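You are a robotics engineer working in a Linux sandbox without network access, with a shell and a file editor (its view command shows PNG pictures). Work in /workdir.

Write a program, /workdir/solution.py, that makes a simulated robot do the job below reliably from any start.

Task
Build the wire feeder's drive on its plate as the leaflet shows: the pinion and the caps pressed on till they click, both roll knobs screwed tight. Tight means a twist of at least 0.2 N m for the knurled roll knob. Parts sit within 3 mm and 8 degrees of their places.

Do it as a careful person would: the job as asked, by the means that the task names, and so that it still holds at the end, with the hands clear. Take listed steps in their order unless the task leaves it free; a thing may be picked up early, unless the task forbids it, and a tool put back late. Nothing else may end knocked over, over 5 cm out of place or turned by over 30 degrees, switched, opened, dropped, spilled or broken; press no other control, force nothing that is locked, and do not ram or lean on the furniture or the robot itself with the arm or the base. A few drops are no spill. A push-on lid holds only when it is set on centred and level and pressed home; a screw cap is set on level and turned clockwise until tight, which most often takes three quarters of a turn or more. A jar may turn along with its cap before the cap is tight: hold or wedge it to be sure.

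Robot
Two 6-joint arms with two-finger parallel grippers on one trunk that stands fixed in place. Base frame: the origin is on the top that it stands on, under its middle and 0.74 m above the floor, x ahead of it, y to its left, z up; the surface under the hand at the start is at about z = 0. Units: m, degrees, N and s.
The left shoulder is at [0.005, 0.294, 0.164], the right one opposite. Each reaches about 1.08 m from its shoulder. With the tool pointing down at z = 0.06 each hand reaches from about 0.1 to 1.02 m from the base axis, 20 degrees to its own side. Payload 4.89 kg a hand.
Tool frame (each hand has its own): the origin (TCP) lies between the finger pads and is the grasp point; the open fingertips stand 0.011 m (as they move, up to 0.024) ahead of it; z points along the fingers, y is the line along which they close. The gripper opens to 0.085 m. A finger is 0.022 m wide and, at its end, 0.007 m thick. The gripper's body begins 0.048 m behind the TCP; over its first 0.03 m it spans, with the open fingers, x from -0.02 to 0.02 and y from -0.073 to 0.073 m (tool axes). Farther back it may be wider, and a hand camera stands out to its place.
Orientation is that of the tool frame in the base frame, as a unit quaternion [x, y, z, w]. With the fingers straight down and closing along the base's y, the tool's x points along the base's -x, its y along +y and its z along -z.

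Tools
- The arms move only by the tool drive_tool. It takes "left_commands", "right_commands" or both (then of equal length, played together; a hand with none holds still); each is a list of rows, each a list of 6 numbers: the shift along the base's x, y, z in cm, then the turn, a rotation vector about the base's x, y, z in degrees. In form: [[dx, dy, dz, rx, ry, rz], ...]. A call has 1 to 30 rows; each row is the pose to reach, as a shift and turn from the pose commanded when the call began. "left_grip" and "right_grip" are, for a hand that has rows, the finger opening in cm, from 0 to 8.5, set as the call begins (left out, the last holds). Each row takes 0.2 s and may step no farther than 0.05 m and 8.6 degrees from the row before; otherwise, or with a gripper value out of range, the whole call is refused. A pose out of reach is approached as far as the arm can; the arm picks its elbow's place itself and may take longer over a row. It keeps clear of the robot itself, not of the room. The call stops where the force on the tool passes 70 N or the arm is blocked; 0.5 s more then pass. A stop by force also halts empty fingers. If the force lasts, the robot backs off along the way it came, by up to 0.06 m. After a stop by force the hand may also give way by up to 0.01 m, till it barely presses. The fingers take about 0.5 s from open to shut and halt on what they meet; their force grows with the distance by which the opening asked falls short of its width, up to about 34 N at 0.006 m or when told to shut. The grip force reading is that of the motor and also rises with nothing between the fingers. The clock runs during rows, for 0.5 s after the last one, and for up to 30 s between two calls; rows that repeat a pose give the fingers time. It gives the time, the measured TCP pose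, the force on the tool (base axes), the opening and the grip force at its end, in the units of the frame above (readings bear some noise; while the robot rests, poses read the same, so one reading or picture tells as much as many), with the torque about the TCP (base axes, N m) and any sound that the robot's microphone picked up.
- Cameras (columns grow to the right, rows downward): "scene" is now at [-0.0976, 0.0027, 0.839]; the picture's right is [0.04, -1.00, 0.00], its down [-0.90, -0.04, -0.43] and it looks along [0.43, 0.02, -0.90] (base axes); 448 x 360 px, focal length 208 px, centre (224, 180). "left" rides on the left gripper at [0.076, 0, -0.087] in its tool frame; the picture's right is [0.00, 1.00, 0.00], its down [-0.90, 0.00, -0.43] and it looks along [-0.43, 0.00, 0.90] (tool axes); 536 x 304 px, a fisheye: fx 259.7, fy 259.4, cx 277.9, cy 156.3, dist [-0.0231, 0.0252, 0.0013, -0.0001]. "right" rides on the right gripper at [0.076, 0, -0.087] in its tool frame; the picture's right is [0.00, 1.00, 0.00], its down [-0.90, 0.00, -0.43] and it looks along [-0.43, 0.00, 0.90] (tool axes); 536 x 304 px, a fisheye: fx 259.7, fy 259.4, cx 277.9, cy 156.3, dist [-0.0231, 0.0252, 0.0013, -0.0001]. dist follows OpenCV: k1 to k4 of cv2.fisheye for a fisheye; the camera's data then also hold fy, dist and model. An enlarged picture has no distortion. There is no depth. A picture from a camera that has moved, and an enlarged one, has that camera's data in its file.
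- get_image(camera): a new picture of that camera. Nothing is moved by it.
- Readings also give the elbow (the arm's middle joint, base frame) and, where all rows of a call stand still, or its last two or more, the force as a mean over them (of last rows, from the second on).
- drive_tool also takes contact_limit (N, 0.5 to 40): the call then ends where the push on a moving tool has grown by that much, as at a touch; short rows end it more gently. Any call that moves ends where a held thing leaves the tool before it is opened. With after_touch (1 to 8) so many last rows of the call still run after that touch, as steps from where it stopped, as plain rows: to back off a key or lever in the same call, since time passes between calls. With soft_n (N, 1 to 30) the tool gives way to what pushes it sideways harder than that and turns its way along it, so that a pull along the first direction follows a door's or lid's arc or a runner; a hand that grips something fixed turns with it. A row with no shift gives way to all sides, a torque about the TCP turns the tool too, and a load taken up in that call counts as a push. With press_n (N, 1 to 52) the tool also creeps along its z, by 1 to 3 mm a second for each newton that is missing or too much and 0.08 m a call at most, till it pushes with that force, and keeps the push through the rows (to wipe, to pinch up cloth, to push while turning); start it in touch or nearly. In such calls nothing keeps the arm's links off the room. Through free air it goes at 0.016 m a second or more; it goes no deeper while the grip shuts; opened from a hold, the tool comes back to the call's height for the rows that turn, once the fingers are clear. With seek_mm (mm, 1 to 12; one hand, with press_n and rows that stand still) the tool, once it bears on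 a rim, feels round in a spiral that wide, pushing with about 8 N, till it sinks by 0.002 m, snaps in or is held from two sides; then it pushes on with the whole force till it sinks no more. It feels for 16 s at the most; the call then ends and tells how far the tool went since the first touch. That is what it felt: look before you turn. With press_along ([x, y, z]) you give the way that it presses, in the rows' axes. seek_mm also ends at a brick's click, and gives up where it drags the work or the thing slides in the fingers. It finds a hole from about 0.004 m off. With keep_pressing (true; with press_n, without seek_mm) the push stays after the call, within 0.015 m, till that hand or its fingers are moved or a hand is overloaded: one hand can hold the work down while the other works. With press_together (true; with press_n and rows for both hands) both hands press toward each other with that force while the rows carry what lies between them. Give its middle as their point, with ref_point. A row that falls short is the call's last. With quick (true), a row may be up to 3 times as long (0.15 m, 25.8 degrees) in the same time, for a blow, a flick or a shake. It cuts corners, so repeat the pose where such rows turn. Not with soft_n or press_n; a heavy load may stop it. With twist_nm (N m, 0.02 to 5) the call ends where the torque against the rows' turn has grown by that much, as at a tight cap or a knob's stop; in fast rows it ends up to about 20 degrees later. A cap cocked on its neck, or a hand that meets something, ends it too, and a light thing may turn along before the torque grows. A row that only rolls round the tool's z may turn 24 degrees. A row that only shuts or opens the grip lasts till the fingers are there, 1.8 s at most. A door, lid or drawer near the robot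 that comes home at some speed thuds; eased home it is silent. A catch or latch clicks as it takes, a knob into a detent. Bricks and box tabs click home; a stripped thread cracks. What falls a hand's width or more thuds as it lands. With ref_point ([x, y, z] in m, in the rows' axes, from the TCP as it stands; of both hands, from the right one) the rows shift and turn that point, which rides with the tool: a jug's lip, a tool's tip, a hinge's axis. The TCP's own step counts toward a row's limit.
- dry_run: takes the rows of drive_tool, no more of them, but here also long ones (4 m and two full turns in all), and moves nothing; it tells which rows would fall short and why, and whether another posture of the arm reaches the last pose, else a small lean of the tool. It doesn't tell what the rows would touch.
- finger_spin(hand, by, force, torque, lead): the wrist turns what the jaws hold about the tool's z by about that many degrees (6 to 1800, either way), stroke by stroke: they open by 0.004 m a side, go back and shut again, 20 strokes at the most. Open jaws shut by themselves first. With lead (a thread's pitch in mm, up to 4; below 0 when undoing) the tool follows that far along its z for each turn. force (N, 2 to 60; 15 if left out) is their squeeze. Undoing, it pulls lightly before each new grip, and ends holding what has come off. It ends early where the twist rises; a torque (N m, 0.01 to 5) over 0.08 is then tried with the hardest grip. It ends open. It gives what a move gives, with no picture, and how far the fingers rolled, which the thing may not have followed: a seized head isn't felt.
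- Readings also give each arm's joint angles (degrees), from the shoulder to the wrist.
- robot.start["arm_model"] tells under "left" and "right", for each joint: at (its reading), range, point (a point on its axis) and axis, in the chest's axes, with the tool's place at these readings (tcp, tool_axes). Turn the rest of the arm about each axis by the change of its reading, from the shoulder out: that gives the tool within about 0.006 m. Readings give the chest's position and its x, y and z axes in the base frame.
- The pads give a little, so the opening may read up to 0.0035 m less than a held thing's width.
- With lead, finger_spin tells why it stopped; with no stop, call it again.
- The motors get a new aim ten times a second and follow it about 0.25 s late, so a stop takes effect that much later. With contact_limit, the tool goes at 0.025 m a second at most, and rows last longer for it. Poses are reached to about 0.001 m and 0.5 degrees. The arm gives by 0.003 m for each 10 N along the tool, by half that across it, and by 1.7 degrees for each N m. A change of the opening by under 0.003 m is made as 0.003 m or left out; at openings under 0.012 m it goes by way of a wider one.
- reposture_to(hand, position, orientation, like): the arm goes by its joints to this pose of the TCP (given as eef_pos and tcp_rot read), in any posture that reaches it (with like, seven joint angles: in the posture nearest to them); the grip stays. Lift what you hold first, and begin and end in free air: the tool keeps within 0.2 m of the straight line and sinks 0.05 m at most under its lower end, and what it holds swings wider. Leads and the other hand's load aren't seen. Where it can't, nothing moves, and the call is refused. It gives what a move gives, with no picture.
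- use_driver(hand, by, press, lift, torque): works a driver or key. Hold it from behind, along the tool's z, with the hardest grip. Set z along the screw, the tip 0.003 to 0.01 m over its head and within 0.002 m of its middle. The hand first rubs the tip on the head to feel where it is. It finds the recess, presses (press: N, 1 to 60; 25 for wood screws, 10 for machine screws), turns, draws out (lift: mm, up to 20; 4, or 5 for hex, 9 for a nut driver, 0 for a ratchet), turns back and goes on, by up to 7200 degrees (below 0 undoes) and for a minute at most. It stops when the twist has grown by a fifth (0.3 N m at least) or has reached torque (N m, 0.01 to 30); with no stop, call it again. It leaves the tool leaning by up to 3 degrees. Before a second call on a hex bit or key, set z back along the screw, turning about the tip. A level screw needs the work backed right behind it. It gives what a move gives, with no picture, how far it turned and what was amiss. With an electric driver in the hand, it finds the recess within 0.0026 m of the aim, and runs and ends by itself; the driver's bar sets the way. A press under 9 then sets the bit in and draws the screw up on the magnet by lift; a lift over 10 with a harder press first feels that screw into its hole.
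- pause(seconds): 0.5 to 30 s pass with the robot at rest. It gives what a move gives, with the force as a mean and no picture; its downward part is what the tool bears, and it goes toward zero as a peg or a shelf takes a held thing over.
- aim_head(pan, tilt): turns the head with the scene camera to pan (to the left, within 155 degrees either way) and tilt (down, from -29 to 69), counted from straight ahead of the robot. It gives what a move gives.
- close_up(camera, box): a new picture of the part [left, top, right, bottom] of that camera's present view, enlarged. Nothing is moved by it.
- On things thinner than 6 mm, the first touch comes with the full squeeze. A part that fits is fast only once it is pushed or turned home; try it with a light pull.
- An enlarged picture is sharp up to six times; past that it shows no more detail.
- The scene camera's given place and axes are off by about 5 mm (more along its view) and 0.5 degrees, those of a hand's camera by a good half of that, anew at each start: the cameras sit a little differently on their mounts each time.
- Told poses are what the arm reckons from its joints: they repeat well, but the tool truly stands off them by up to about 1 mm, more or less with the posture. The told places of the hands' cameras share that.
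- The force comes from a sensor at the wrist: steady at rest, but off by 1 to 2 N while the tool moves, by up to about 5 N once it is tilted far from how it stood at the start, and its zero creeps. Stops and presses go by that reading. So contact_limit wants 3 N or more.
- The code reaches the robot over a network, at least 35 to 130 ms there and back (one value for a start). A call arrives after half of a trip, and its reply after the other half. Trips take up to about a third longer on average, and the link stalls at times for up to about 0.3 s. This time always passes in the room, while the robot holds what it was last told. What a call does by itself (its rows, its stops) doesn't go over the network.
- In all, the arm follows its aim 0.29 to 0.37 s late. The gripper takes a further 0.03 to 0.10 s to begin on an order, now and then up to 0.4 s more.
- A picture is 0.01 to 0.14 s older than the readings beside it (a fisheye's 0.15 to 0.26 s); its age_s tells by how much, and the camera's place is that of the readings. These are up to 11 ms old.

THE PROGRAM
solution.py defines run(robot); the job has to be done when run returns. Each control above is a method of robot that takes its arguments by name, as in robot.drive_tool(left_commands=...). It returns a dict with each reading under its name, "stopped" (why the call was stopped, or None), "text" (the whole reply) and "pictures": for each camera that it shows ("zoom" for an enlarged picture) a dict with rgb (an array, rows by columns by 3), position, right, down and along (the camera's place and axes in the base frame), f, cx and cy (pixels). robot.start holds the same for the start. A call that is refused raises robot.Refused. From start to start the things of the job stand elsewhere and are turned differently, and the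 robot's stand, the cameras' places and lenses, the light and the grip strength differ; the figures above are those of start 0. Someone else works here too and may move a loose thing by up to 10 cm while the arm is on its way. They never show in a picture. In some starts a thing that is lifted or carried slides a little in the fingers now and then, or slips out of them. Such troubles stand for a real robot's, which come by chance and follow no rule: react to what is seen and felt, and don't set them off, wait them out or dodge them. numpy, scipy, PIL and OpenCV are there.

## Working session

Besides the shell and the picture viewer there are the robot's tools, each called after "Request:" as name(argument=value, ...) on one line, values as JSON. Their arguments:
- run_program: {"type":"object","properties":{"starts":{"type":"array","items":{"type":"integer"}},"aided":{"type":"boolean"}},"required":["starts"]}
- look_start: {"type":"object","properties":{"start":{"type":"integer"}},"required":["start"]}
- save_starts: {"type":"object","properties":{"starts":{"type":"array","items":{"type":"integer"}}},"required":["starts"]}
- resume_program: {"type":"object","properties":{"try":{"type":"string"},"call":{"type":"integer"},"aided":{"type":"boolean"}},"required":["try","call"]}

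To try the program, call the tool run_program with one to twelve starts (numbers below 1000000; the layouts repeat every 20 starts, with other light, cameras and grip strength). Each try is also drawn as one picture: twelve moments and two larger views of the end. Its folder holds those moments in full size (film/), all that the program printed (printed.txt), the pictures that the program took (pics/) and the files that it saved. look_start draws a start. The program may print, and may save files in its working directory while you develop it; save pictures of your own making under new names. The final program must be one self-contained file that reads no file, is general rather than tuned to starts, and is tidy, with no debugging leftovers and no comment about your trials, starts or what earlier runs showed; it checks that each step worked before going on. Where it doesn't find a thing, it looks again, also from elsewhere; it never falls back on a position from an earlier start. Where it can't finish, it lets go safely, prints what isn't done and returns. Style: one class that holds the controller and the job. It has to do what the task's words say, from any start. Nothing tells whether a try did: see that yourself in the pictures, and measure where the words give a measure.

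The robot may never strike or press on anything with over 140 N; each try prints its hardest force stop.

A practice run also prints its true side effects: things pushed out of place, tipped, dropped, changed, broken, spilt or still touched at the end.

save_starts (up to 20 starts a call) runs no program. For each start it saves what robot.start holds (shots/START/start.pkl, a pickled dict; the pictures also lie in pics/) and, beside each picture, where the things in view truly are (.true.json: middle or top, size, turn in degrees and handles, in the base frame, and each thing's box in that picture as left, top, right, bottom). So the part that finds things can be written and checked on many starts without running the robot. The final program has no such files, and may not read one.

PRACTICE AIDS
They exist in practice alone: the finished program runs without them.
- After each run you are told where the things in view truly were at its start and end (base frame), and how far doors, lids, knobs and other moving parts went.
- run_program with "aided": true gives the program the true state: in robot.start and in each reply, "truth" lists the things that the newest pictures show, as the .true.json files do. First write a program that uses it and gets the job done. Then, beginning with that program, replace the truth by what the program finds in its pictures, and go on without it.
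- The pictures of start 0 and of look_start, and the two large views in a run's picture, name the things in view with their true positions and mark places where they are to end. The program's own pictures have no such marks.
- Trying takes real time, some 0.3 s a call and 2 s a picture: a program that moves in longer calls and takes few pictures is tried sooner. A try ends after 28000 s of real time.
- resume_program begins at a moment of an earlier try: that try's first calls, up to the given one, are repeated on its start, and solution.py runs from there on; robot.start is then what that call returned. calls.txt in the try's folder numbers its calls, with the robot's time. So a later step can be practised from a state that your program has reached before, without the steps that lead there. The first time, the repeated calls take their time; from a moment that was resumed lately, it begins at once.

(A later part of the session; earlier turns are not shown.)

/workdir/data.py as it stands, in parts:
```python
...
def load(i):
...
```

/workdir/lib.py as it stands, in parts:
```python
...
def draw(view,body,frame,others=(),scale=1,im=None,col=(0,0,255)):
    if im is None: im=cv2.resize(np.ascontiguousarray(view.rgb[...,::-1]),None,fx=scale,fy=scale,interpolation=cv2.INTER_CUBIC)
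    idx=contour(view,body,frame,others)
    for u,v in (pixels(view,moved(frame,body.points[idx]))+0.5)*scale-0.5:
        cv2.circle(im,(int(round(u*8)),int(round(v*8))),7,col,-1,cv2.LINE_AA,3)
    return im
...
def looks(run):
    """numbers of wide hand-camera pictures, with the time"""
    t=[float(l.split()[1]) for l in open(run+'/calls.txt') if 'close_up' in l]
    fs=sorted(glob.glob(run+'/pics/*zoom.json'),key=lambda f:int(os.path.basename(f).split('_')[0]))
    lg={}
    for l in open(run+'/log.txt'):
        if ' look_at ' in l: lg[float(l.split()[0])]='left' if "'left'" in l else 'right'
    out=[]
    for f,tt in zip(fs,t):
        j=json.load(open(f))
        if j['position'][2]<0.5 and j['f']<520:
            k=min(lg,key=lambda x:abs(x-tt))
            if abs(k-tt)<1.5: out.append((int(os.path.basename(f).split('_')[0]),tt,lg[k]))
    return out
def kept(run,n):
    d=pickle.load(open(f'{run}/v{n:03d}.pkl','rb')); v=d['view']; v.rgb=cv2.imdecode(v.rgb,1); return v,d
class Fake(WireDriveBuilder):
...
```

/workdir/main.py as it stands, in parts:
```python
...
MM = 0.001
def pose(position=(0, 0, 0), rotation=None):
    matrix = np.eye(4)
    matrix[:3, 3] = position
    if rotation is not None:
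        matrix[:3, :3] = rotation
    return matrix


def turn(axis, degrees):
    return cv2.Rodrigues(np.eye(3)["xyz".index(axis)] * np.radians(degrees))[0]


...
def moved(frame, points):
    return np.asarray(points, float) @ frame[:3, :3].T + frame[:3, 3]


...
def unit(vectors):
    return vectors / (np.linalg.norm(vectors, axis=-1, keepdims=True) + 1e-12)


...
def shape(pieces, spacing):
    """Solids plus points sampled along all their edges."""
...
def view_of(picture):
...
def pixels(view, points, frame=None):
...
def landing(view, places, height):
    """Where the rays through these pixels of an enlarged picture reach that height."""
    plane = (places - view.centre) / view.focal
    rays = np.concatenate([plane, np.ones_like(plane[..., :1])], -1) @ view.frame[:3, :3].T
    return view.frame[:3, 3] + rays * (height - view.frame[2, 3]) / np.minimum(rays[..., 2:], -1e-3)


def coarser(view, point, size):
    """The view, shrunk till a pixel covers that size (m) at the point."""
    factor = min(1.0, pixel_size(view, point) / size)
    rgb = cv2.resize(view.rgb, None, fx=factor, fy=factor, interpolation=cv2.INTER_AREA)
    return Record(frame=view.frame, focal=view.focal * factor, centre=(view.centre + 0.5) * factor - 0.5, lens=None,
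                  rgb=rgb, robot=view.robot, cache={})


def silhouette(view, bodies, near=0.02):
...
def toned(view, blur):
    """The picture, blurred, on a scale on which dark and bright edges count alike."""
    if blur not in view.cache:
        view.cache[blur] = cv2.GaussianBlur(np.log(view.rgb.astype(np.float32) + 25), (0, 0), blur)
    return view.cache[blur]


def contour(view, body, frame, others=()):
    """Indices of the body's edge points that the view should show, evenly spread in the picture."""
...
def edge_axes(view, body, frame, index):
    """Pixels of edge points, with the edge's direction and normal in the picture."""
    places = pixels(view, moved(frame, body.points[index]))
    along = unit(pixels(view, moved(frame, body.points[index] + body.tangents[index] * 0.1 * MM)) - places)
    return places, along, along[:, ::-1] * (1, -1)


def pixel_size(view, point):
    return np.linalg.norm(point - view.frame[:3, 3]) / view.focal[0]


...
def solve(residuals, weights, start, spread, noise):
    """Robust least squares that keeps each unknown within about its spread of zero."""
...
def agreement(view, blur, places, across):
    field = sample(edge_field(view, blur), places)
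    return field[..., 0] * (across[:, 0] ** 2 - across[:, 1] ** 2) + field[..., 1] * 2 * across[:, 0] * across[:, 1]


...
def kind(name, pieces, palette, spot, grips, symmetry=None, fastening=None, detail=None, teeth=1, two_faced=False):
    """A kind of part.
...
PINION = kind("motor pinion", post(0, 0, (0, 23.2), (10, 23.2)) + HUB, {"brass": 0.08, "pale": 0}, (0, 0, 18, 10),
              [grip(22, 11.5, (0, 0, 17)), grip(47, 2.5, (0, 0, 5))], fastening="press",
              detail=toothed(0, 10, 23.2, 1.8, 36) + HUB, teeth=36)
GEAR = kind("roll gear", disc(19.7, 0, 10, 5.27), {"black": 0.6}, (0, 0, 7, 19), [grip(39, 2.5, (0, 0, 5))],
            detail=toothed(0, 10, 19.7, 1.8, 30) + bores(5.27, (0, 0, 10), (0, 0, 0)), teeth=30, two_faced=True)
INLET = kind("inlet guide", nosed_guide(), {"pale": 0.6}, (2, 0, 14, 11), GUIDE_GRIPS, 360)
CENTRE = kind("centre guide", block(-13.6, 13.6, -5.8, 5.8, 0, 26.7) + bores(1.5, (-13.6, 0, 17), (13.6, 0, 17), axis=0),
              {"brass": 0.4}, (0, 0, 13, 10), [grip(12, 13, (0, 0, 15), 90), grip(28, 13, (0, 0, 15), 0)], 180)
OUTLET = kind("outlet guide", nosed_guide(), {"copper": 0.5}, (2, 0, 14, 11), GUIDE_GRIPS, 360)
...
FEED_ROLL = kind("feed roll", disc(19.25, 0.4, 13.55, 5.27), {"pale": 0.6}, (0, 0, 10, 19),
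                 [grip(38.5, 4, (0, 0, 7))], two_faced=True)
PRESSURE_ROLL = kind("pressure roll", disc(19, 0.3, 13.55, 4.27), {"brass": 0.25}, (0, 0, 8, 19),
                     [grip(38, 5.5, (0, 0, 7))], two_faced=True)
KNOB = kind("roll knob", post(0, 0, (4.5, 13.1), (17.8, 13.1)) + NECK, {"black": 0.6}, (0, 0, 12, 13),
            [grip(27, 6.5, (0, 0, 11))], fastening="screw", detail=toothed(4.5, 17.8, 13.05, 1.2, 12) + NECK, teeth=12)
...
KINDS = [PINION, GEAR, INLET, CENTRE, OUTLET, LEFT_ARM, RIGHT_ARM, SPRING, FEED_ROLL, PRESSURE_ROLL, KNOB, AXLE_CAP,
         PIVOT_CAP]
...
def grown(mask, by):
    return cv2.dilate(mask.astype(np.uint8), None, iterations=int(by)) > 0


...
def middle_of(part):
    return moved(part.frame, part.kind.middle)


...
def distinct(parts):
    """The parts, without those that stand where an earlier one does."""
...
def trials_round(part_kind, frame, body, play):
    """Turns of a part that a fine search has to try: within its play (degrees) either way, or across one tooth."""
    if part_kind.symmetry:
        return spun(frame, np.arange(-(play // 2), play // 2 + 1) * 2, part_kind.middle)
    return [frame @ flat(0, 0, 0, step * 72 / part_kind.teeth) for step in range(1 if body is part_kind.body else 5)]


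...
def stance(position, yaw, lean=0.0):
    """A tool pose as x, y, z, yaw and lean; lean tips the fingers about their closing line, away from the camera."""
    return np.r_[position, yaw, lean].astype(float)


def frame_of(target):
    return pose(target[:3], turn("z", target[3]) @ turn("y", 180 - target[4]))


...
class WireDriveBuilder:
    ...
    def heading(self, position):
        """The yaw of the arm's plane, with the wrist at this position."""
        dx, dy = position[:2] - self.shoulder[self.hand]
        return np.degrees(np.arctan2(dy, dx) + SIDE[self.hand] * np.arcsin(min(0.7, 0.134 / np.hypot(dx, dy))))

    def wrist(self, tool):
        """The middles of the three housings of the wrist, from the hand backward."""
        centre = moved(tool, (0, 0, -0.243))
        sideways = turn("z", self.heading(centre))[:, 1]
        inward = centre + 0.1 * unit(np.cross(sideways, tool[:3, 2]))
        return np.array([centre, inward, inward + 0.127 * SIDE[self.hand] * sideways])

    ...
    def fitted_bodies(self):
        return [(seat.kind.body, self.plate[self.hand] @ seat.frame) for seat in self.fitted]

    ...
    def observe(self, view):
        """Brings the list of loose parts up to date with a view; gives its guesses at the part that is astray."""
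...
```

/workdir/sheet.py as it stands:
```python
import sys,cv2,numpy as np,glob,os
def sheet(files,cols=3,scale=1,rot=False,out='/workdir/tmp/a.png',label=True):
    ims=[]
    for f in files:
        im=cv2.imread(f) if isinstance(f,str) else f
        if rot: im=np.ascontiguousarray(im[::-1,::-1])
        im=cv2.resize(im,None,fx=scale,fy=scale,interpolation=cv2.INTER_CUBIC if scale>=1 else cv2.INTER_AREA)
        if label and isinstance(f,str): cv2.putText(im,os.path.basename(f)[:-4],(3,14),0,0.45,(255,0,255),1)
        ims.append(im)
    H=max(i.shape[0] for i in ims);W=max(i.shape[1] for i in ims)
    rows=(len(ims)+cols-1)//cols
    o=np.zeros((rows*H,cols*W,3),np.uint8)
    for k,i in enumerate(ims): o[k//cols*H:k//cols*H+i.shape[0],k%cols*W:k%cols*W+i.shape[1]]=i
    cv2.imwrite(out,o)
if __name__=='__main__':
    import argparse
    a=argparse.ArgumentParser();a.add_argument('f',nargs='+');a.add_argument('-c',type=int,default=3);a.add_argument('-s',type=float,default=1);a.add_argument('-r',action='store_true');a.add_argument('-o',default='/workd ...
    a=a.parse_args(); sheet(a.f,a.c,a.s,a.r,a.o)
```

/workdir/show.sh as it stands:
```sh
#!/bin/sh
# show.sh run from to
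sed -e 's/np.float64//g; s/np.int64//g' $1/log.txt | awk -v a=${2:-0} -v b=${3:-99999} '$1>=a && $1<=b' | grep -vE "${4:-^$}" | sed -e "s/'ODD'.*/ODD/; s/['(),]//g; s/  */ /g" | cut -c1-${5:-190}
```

View /workdir/tmp/a.png

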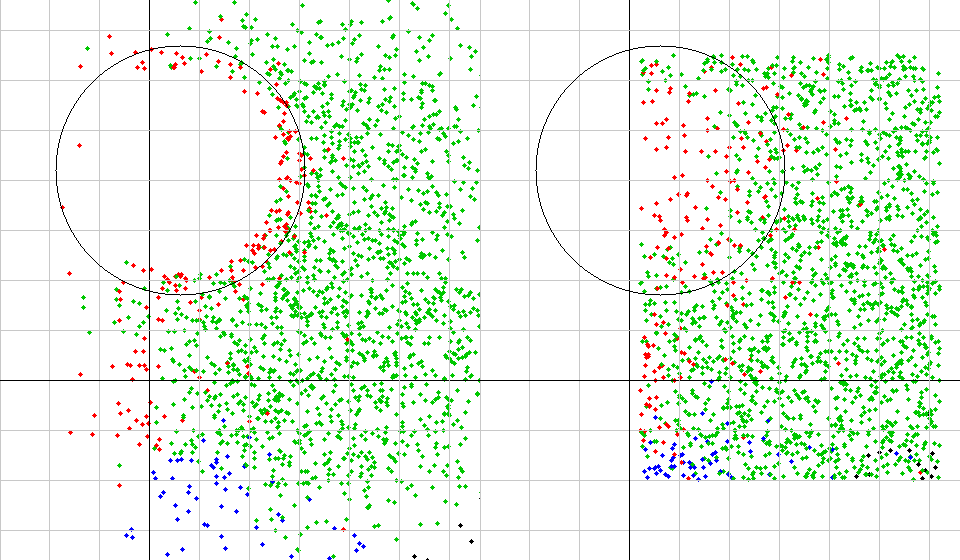

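```bash
cd /workdir && rm -f tmp/a.png; ./show.sh runs/019_start15 1100 1165 "reaches" 330; awk '$2>1135 && $2<1166' runs/019_start15/calls.txt | cut -c1-150| head -20; ls runs/019_start15/film; for s in 1 14 15; do ./show.sh runs/019_start$s 0 9999 "feel_down|observe" 120 | grep -B3 -A2 "!! call" | awk '/STAGED/{skip=1} /^--/{if(!skip)print buf; buf="";skip=0; next} {buf=buf"\n"$0} END{if(!skip)print buf}' | grep -E " pick 0|spare|!! call|look_at|locate"; done
```

```text
1101.6 1335 STAGED DROP inlet guide 0.1 [159.6 167.1 86.9 -59.8 -0.0]
1106.0 1339 !! call RuntimeError it slipped out of the fingers
1107.0 1340 let_go 
1109.8 1350 observe o119 16 guesses [0.8 0.76 0.76 0.76] ODD
1109.8 1350 look_at left [160.0 167.5 66.4] [156.2 176.7 181.2 -68.5 -11.9] True cpu 7.1
1109.8 1350 recover cpu 7.1
1119.7 1369 observe o120 16 guesses [0.72 0.69 0.69 0.67] ODD
1119.7 1369 look_at left [233.4 98.8 86.1] [252.5 63.4 176.3 -61.7 -27.9] True cpu 12.1
1136.2 1395 observe o121 16 guesses [0.38 0.36 0.35 0.34] ODD
1136.2 1395 look_at left [233.4 98.8 86.1] [188.5 83.9 175.4 18.6 -0.1] True cpu 12.7
1136.2 1395 examine none cpu 13.0
1152.6 1404 call drive_tool None stopped in row 10 left hand: the arm was blocked forearm on something outside; the commanded pose is now the measured one None None [68.1 148.8 173.7] [-0.7 -0.1 -0.5] 0.085
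1152.6 1404 !! travel RuntimeError the hand was held up on its way
1152.6 1404 !! look_at RuntimeError the hand was held up on its way
1152.6 1404 !! find RuntimeError the hand was held up on its way
1153.7 1405 let_go 
1153.7 1405 recover 
1158.4 1409 !! travel RuntimeError the hand was held up on its way
1158.4 1409 !! look_at RuntimeError the hand was held up on its way
1158.4 1409 !! find RuntimeError the hand was held up on its way
1159.5 1410 let_go 
1159.5 1410 recover 
1163.9 1414 call drive_tool None stopped in row 19 left hand: the arm was blocked forearm on something outside; the commanded pose is now the measured one None None [49.5 168.3 173.4] [-0.6 -0.6 -0.2] 0.085
1163.9 1414 !! travel RuntimeError the hand was held up on its way
1163.9 1414 !! look_at RuntimeError the hand was held up on its way
1163.9 1414 !! find RuntimeError the hand was held up on its way
1165.0 1414 let_go 
1165.0 1414 recover 
625 1136.2 s drive_tool
626 1136.2 s close_up
627 1149.2 s dry_run
628 1149.3 s dry_run
629 1149.4 s dry_run
630 1152.6 s drive_tool
631 1153.7 s drive_tool
632 1153.8 s dry_run
633 1158.4 s drive_tool
634 1159.5 s drive_tool
635 1159.6 s dry_run
636 1159.6 s dry_run
637 1159.7 s dry_run
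638 1163.9 s drive_tool
639 1165.0 s drive_tool
640 1165.0 s dry_run
00_0s.png
01_48s.png
02_85s.png
03_141s.png
04_209s.png
05_298s.png
06_420s.png
07_575s.png
08_751s.png
09_932s.png
10_1092s.png
11_1234s.png
 517.9 677 locate pick o55 q 0.85 shift [-0.1 -0.2 -0.0] yaw 0.8 tilt 0.0 truth [0.1 -1.1 0.1] 0 -1.8
 526.3 684 !! call RuntimeError it slipped out of the fingers
 731.0 948 locate pick o77 q 0.94 shift [0.2 -0.0 0.0] yaw -0.6 tilt 0.0 truth [-0.3 -1.4 0.6] 0 179.9
 738.7 955 pick 0.012
 738.7 955 spare_place [256.2 -197.4 34.3 0.0 15.0] 0.3
 740.7 957 !! call RuntimeError it slipped out of the fingers
 203.8 283 locate pick o24 q 0.87 shift [-1.1 0.1 0.1] yaw 3.2 tilt 0.0 truth [0.9 0.1 -0.1] 0 None
 211.0 292 pick 0.0388
 211.0 293 spare_place [265.5 196.1 25.2 -20.0 -14.9] 0.1
 215.9 300 !! call RuntimeError it slipped out of the fingers
1077.5 1358 locate pick o109 q 0.89 shift [-0.8 0.9 -0.0] yaw -0.0 tilt 179.0 truth [0.0 -2.0 0.6] 0 -0.6
1086.2 1364 pick 0.0119
1086.2 1365 spare_place [144.7 -115.5 25.6 0.0 45.0] 74.0
1090.3 1368 !! call RuntimeError it slipped out of the fingers
 869.4 1108 locate pick o97 q 0.94 shift [-0.6 0.7 0.3] yaw -0.1 tilt 89.8 truth [1.4 -1.8 0.4] 90 5.8
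 877.6 1114 !! call RuntimeError it slipped out of the fingers
1021.8 1254 locate pick o110 q 0.90 shift [0.3 0.3 -0.0] yaw 0.4 tilt 0.0 truth [0.6 -0.8 0.7] 0 -0.3
1028.8 1263 !! call RuntimeError it slipped out of the fingers
```

```bash
cd /workdir && rm -f tmp/a.png; python sheet.py runs/019_start15/film/11_1234s.png runs/019_start15/film/10_1092s.png -c 2 -s 1; python -c "
import cv2; print(cv2.imread('tmp/a.png').shape)"
```

```text
(400, 1280, 3)
```

View /workdir/tmp/a.png

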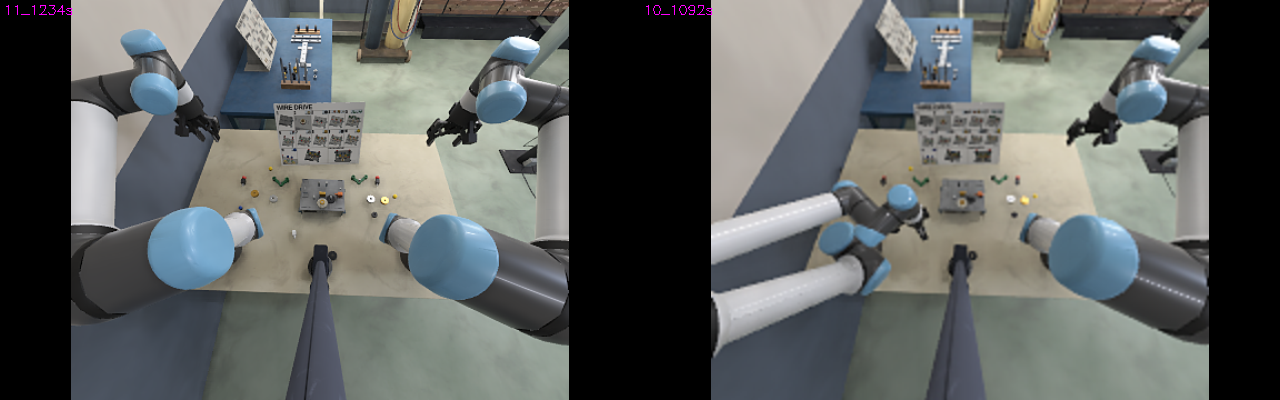

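```bash
cd /workdir && rm -f tmp/a.png; python - <<'EOF'
from lib import *
ims=[]
for s in range(20):
    st=pickle.load(open(f'shots/{s}/start.pkl','rb')); v=view_of(st['pictures']['scene']); im=v.rgb[...,::-1].copy()
    for y in (-0.8,-0.7,-0.6,0.6,0.7,0.8):
        p=pixels(v,[(0.45,y,0),(0.7,y,0)]).astype(int); cv2.line(im,tuple(p[0].tolist()),tuple(p[1].tolist()),(0,0,255))
    cv2.putText(im,str(s),(200,340),0,1,(255,0,255),2); ims.append(im)
sheet(ims,5,0.62)
EOF
```

```text
(no output)
```

View /workdir/tmp/a.png

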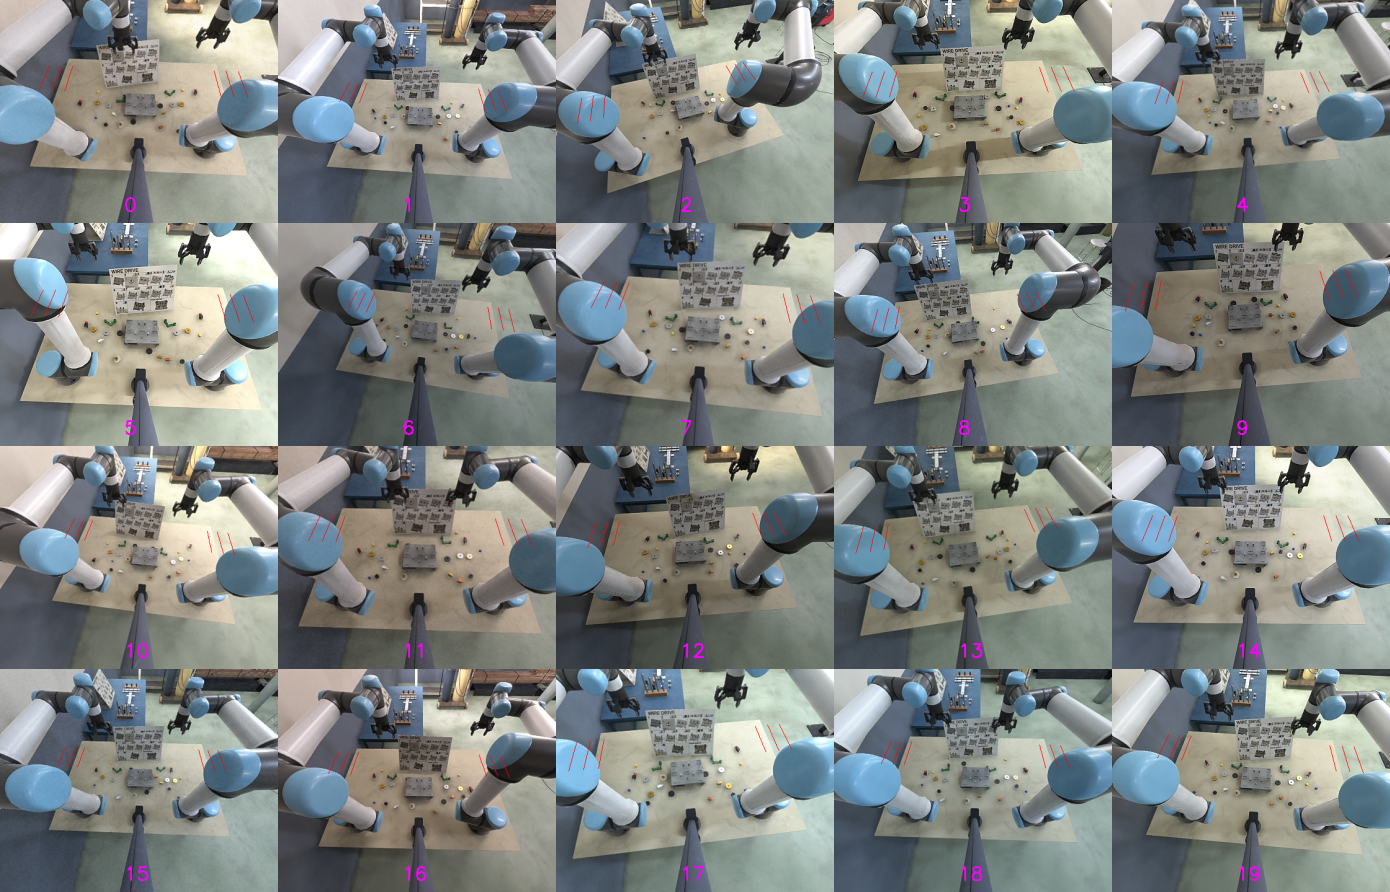

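```bash
cd /workdir && rm -f tmp/a.png; python - <<'EOF'
from lib import *
ims=[]
for s in (14,19):
    st=pickle.load(open(f'shots/{s}/start.pkl','rb')); v=view_of(st['pictures']['scene']); im=cv2.resize(v.rgb[...,::-1],None,fx=2,fy=2,interpolation=cv2.INTER_CUBIC)
    L=lambda a,b,c:cv2.line(im,*[tuple((p*2+1).astype(int).tolist()) for p in pixels(v,[a,b])],c)
    for y in (0.7,0.75,0.8,0.85): L((-0.7,y,-0.74),(-0.3,y,-0.74),(0,0,255))
    for y in (0.65,-0.65): L((-0.12,y,0),(0.77,y,0),(0,255,0))
    for x in (-0.12,0.77): L((x,-0.65,0),(x,0.65,0),(0,255,0))
    ims.append(im[200:,:620])
sheet(ims,2)
def elbow(b,t):
    tool=frame_of(t); w=b.wrist(tool)[1]; h=b.heading(moved(tool,(0,0,-0.243))); d=turn('z',h)[:,0]
    a,u=(w-np.r_[b.shoulder[b.hand],0.164])@d,w[2]-0.164; r=np.hypot(a,u)
    ang=np.arctan2(u,a)+np.arccos((0.425**2+r*r-0.392**2)/(2*0.425*r))
    return np.r_[b.shoulder[b.hand],0.164]+0.425*(d*np.cos(ang)+np.array([0,0,np.sin(ang)])),h
b=Fake(dict(hand='left',plate=pose(),leaflet=pose(),fitted=0))
print(elbow(b,stance((0.40,0.42,0.33),0)))
for t in ([68,149,174,-80,-28],[68,149,174,-120,-12],[68,149,174,-80,0],[50,168,173,-80,0],[141.7,222.9,181.1,-68,-11.9],[232.4,297.1,177.9,-35.5,-27.9],[160,167,165,-60,0],[144.6,216,165,-90,-15]):
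    t=np.array(t,float); t[:3]/=1000; print(t,elbow(b,t))
print([ (s,np.round(pickle.load(open(f'shots/{s}/start.pkl','rb'))['left_elbow'],2).tolist()) for s in range(20)])
EOF
```

```text
(array([-0.1043441 ,  0.34952483,  0.5495506 ]), np.float64(23.210955326646314))
[ 6.80e-02  1.49e-01  1.74e-01 -8.00e+01 -2.80e+01] (array([0.0213021 , 0.50470657, 0.57867128]), np.float64(-65.44687540160804))
[ 6.80e-02  1.49e-01  1.74e-01 -1.20e+02 -1.20e+01] (array([-0.0099656 ,  0.59301941,  0.54582993]), np.float64(-67.9825755177897))
[ 6.80e-02  1.49e-01  1.74e-01 -8.00e+01  0.00e+00] (array([-0.06720106,  0.62911705,  0.51144057]), np.float64(-58.688820141314615))
[ 5.00e-02  1.68e-01  1.73e-01 -8.00e+01  0.00e+00] (array([-0.07479016,  0.65514018,  0.49136174]), np.float64(-60.17723316710414))
[  0.1417   0.2229   0.1811 -68.     -11.9   ] (array([-0.14612507,  0.57539778,  0.50162255]), np.float64(-37.01265541164586))
[  0.2324   0.2971   0.1779 -35.5    -27.9   ] (array([-0.10394759,  0.4523852 ,  0.55476513]), np.float64(-11.174002986583876))
[  0.16    0.167   0.165 -60.      0.   ] (array([-0.12712999,  0.5711244 ,  0.51438376]), np.float64(-38.92401229830019))
[  0.1446   0.216    0.165  -90.     -15.    ] (array([-0.10648088,  0.57975016,  0.52091596]), np.float64(-43.8180551651405))
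[(0, [0.06, 0.41, 0.59]), (1, [0.04, 0.42, 0.59]), (2, [0.17, 0.36, 0.57]), (3, [0.15, 0.41, 0.58]), (4, [0.09, 0.41, 0.59]), (5, [0.15, 0.42, 0.58]), (6, [0.13, 0.41, 0.58]), (7, [0.11, 0.4, 0.59]), (8, [0.14, 0.4, 0.58]), (9, [0.02, 0.42, 0.59]), (10, [0.04, 0.42, 0.59]), (11, [0.11, 0.4, 0.58]), (12, [0.04, 0.42, 0.59]), (13, [0.11, 0.4, 0.58]), (14, [0.12, 0.4, 0.58]), (15, [0.01, 0.42, 0.59]), (16, [0.05, 0.41, 0.59]), (17, [0.07, 0.41, 0.59]), (18, [0.05, 0.42, 0.59]), (19, [0.05, 0.42, 0.59])]
```

View /workdir/tmp/a.png

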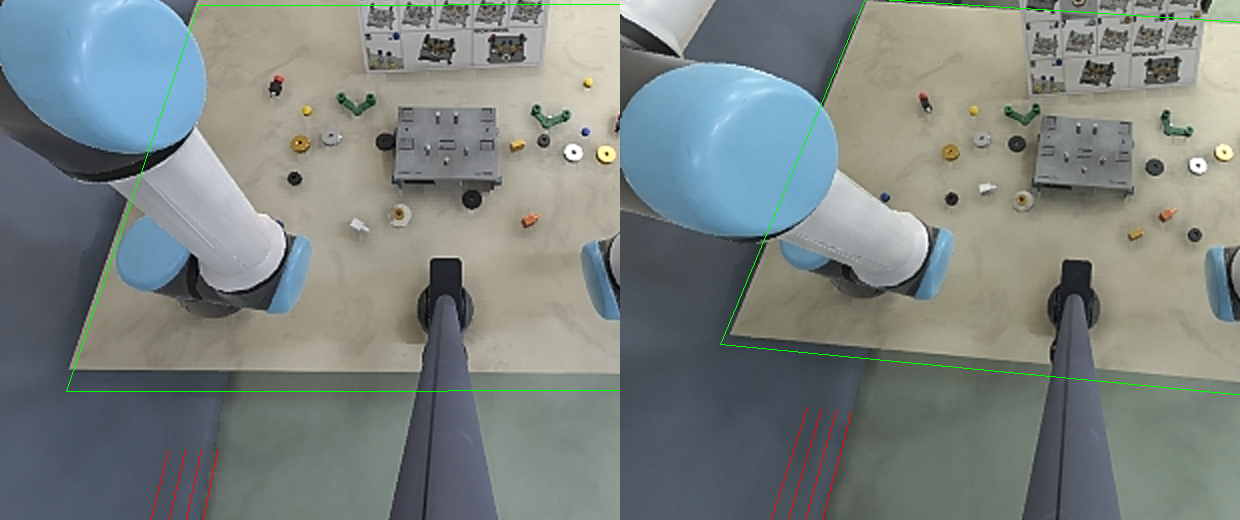

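```bash
cd /workdir && cat > tmp/gather.py <<'EOF'
from lib import *
import main
from multiprocessing import Pool
NAMES={PINION.name: 'motor pinion', GEAR.name: 'roll gear', INLET.name: 'inlet wire guide', CENTRE.name: 'centre wire guide', OUTLET.name: 'outlet wire guide', FEED_ROLL.name: 'grooved feed roll', PRESSURE_ROLL.name: 'plain pressure roll', KNOB.name: 'knurled roll knob'}
def job(a):
    run,n=a; cv2.setNumThreads(1); v,d=kept(run,n)
    if not d.get('astray'): return None
    b=Fake(d); t=time.time(); g=b.observe(v); k=b.astray
    ts=[t_ for t_ in d['truth'] if t_['name']==NAMES.get(k.name,k.name)]
    return dict(run=run,n=n,kind=k.name,truth=ts,time=time.time()-t,guesses=[{**vars(p),'kind':None} for p in g],loose=[(p.kind.name,p.frame,p.score) for p in b.loose])
if __name__=='__main__':
    jobs=[(os.path.dirname(f),int(os.path.basename(f)[1:4])) for r in sys.argv[2:] for f in sorted(glob.glob(f'runs/{r}/o*_observe.jpg'))]
    with Pool(2) as p: R=[r for r in p.map(job,jobs,4) if r]
    pickle.dump(R,open(sys.argv[1],'wb')); print(len(R),np.mean([r['time'] for r in R]))
EOF
export OMP_NUM_THREADS=1 OPENBLAS_NUM_THREADS=1; time python tmp/gather.py tmp/g1.pkl '019_start*' 2>&1 | tail -3
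```

```text
numpy/_core/_methods.py:144: RuntimeWarning: invalid value encountered in scalar divide
  ret = ret.dtype.type(ret / rcount)
232 2.7250415765005966
real	5m18.446s
user	10m24.910s
sys	0m4.715s
```

```bash
cd /workdir && rm -f tmp/a.png; cat > tmp/feat.py <<'EOF'
from lib import *
R=pickle.load(open('tmp/g1.pkl','rb')); KN={k.name:k for k in KINDS}; rows=[]
for r in R:
    v0,d=kept(r['run'],r['n']); b=Fake(d); k=KN[r['kind']]; v=coarser(v0,landing(v0,v0.centre,0),0.8*MM)
    fit_=[moved(f,s.kind.middle) for s,(_,f) in zip(b.fitted,b.fitted_bodies())]
    ts=[t for t in r['truth'] if all(np.linalg.norm(t['centre']-m)>0.006 for m in fit_)]
    gs=distinct([Record(**{**g,'kind':k}) for g in r['guesses'] if g['score']>0.25])
    L=toned(v,1.0).mean(2)
    for g in gs:
        m=middle_of(g); ray=unit(m-v.frame[:3,3]); t=min(ts,key=lambda t:np.linalg.norm(np.cross(t['centre']-m,ray)),default=None)
        true=t is not None and np.linalg.norm(np.cross(t['centre']-m,ray))<0.009
        best=None
        for body in k.looks:
          for f in trials_round(k,g.frame,body,0):
            idx=contour(v,body,f)
            if len(idx)<8: continue
            pl,_,ac=edge_axes(v,body,f,idx); a=agreement(v,1.0,pl[None],ac)[0]
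            if best is None or a.mean()>best[0]:
                w=np.linalg.eigvals(np.linalg.solve(ac.T@ac+1e-6*np.eye(2),ac.T@(ac*a[:,None]))).real.min(); best=(a.mean(),w)
        mask=silhouette(v,[(k.body,g.frame)]); inner=L[~grown(~mask,1)]; outer=L[grown(mask,5)&~grown(mask,2)]
        rows.append(dict(run=r['run'],n=r['n'],kind=k.name,true=true,score=g.score,support=g.support,edge=best[0],worst=best[1],dark=np.mean(outer-np.median(inner)>0.25),frame=g.frame,z=m[2],tt=t and (t['tilt'],t['centre'][2]),tilt=np.degrees(np.arccos(g.frame[2,2]))))
pickle.dump(rows,open('tmp/feat.pkl','wb'))
ims=[]
for kn in sorted({r['kind'] for r in rows}):
  for fx,fy in (('score','worst'),):
    im=np.full((300,300,3),255,np.uint8)
    for r in rows:
        if r['kind']==kn: cv2.circle(im,(int(r[fx]*300),int(299-r[fy]*300)),2,(0,160,0) if r['true'] else (0,0,255),-1)
    for g in range(0,300,60): cv2.line(im,(g,0),(g,300),(200,200,200)); cv2.line(im,(0,g),(300,g),(200,200,200))
    cv2.putText(im,kn,(3,14),0,0.5,(0,0,0)); ims.append(im)
im=np.full((300,300,3),255,np.uint8)
for r in rows:
    if r['kind']=='roll gear': cv2.circle(im,(int(r['dark']*299),int(299-r['worst']*300)),2,(0,160,0) if r['true'] else (0,0,255),-1)
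sheet(ims+[im],3)
EOF
python tmp/feat.py
```

```text
(no output)
```

View /workdir/tmp/a.png

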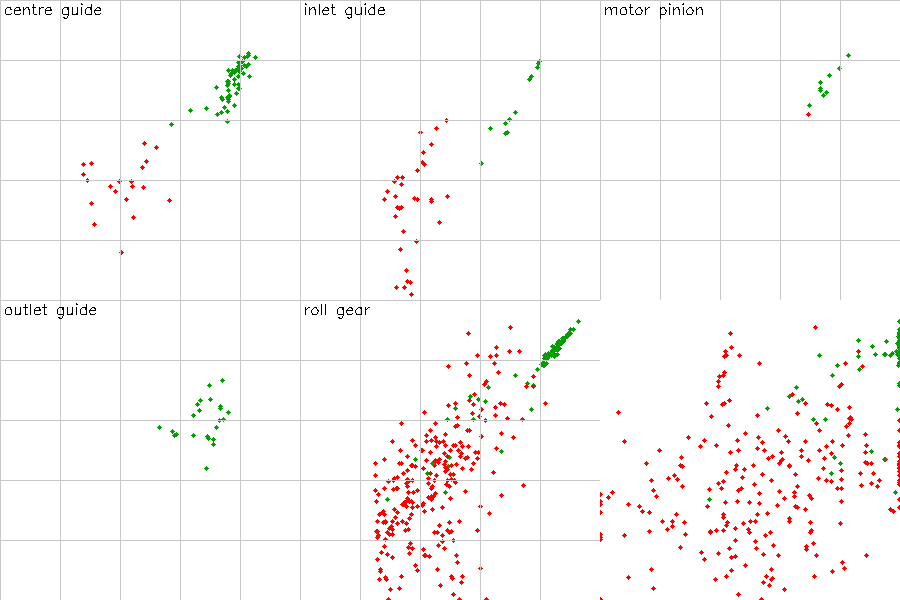

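```bash
cd /workdir && rm -f tmp/a.png; cat >> lib.py <<'EOF'
KN={k.name:k for k in KINDS}
def crop(run,n,k,frame,text,size=150,span=0.085):
    v,d=kept(run,n); m=moved(frame,k.middle); s=size/(span/pixel_size(v,m)); im=draw(v,k.body,frame,(),s); c=(pixels(v,m)*s).astype(int)
    c=np.clip(c,0,np.array(im.shape[1::-1])); h=size//2; im=cv2.copyMakeBorder(im,h,h,h,h,0)[c[1]:c[1]+size,c[0]:c[0]+size].copy()
    for i,t in enumerate(text.split('|')): cv2.putText(im,t,(2,11+12*i),0,0.4,(255,0,255))
    return im
EOF
sed -i 's/cv2.circle(im,(int(round(u\*8)),int(round(v\*8))),7,col/cv2.circle(im,(int(round(u*8)),int(round(v*8))),3,col/' lib.py
python - <<'EOF'
from lib import *
rows=[r for r in pickle.load(open('tmp/feat.pkl','rb')) if r['kind']=='roll gear']
sel=sorted([r for r in rows if not r['true']],key=lambda r:-r['score'])[:27]+sorted([r for r in rows if r['true']],key=lambda r:r['score'])[:27]
sheet([crop(r['run'],r['n'],GEAR,r['frame'],f"{r['run'][-2:]}/{r['n']} {r['score']:.2f} s{r['support']:.2f}|w{r['worst']:.2f} d{r['dark']:.2f}") for r in sel],9)
EOF
```

```text
(no output)
```

View /workdir/tmp/a.png

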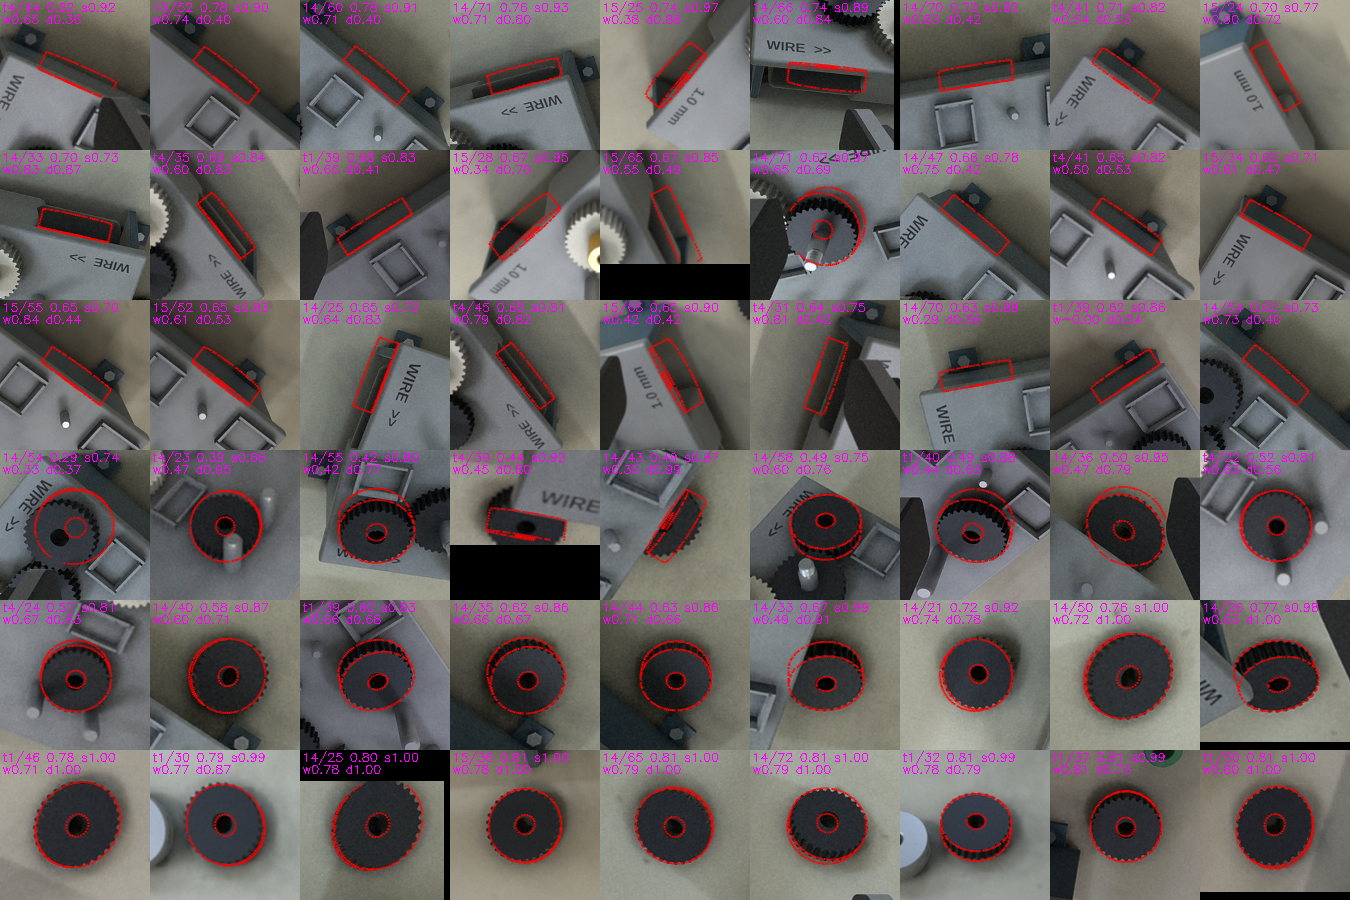

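```bash
cd /workdir && rm -f tmp/a.png; python - <<'EOF'
from lib import *
rows=[r for r in pickle.load(open('tmp/feat.pkl','rb')) if r['kind']=='centre guide' and r['true'] and r['tt'][0] in (0,180)]
ims=[]
for r in rows[:32]:
    v,d=kept(r['run'],r['n']); m=moved(r['frame'],CENTRE.middle); c=pixels(v,m).astype(int); h=45
    im=cv2.copyMakeBorder(v.rgb[...,::-1].copy(),h,h,h,h,0)[c[1]:c[1]+2*h,c[0]:c[0]+2*h]; im=cv2.resize(im,(170,170),interpolation=cv2.INTER_CUBIC)
    cv2.putText(im,f"{r['run'][-2:]}/{r['n']} {r['tilt']:.0f} T{r['tt'][0]} {r['score']:.2f}",(2,11),0,0.42,(255,0,255)); ims.append(im)
sheet(ims,8)
EOF
```

```text
(no output)
```

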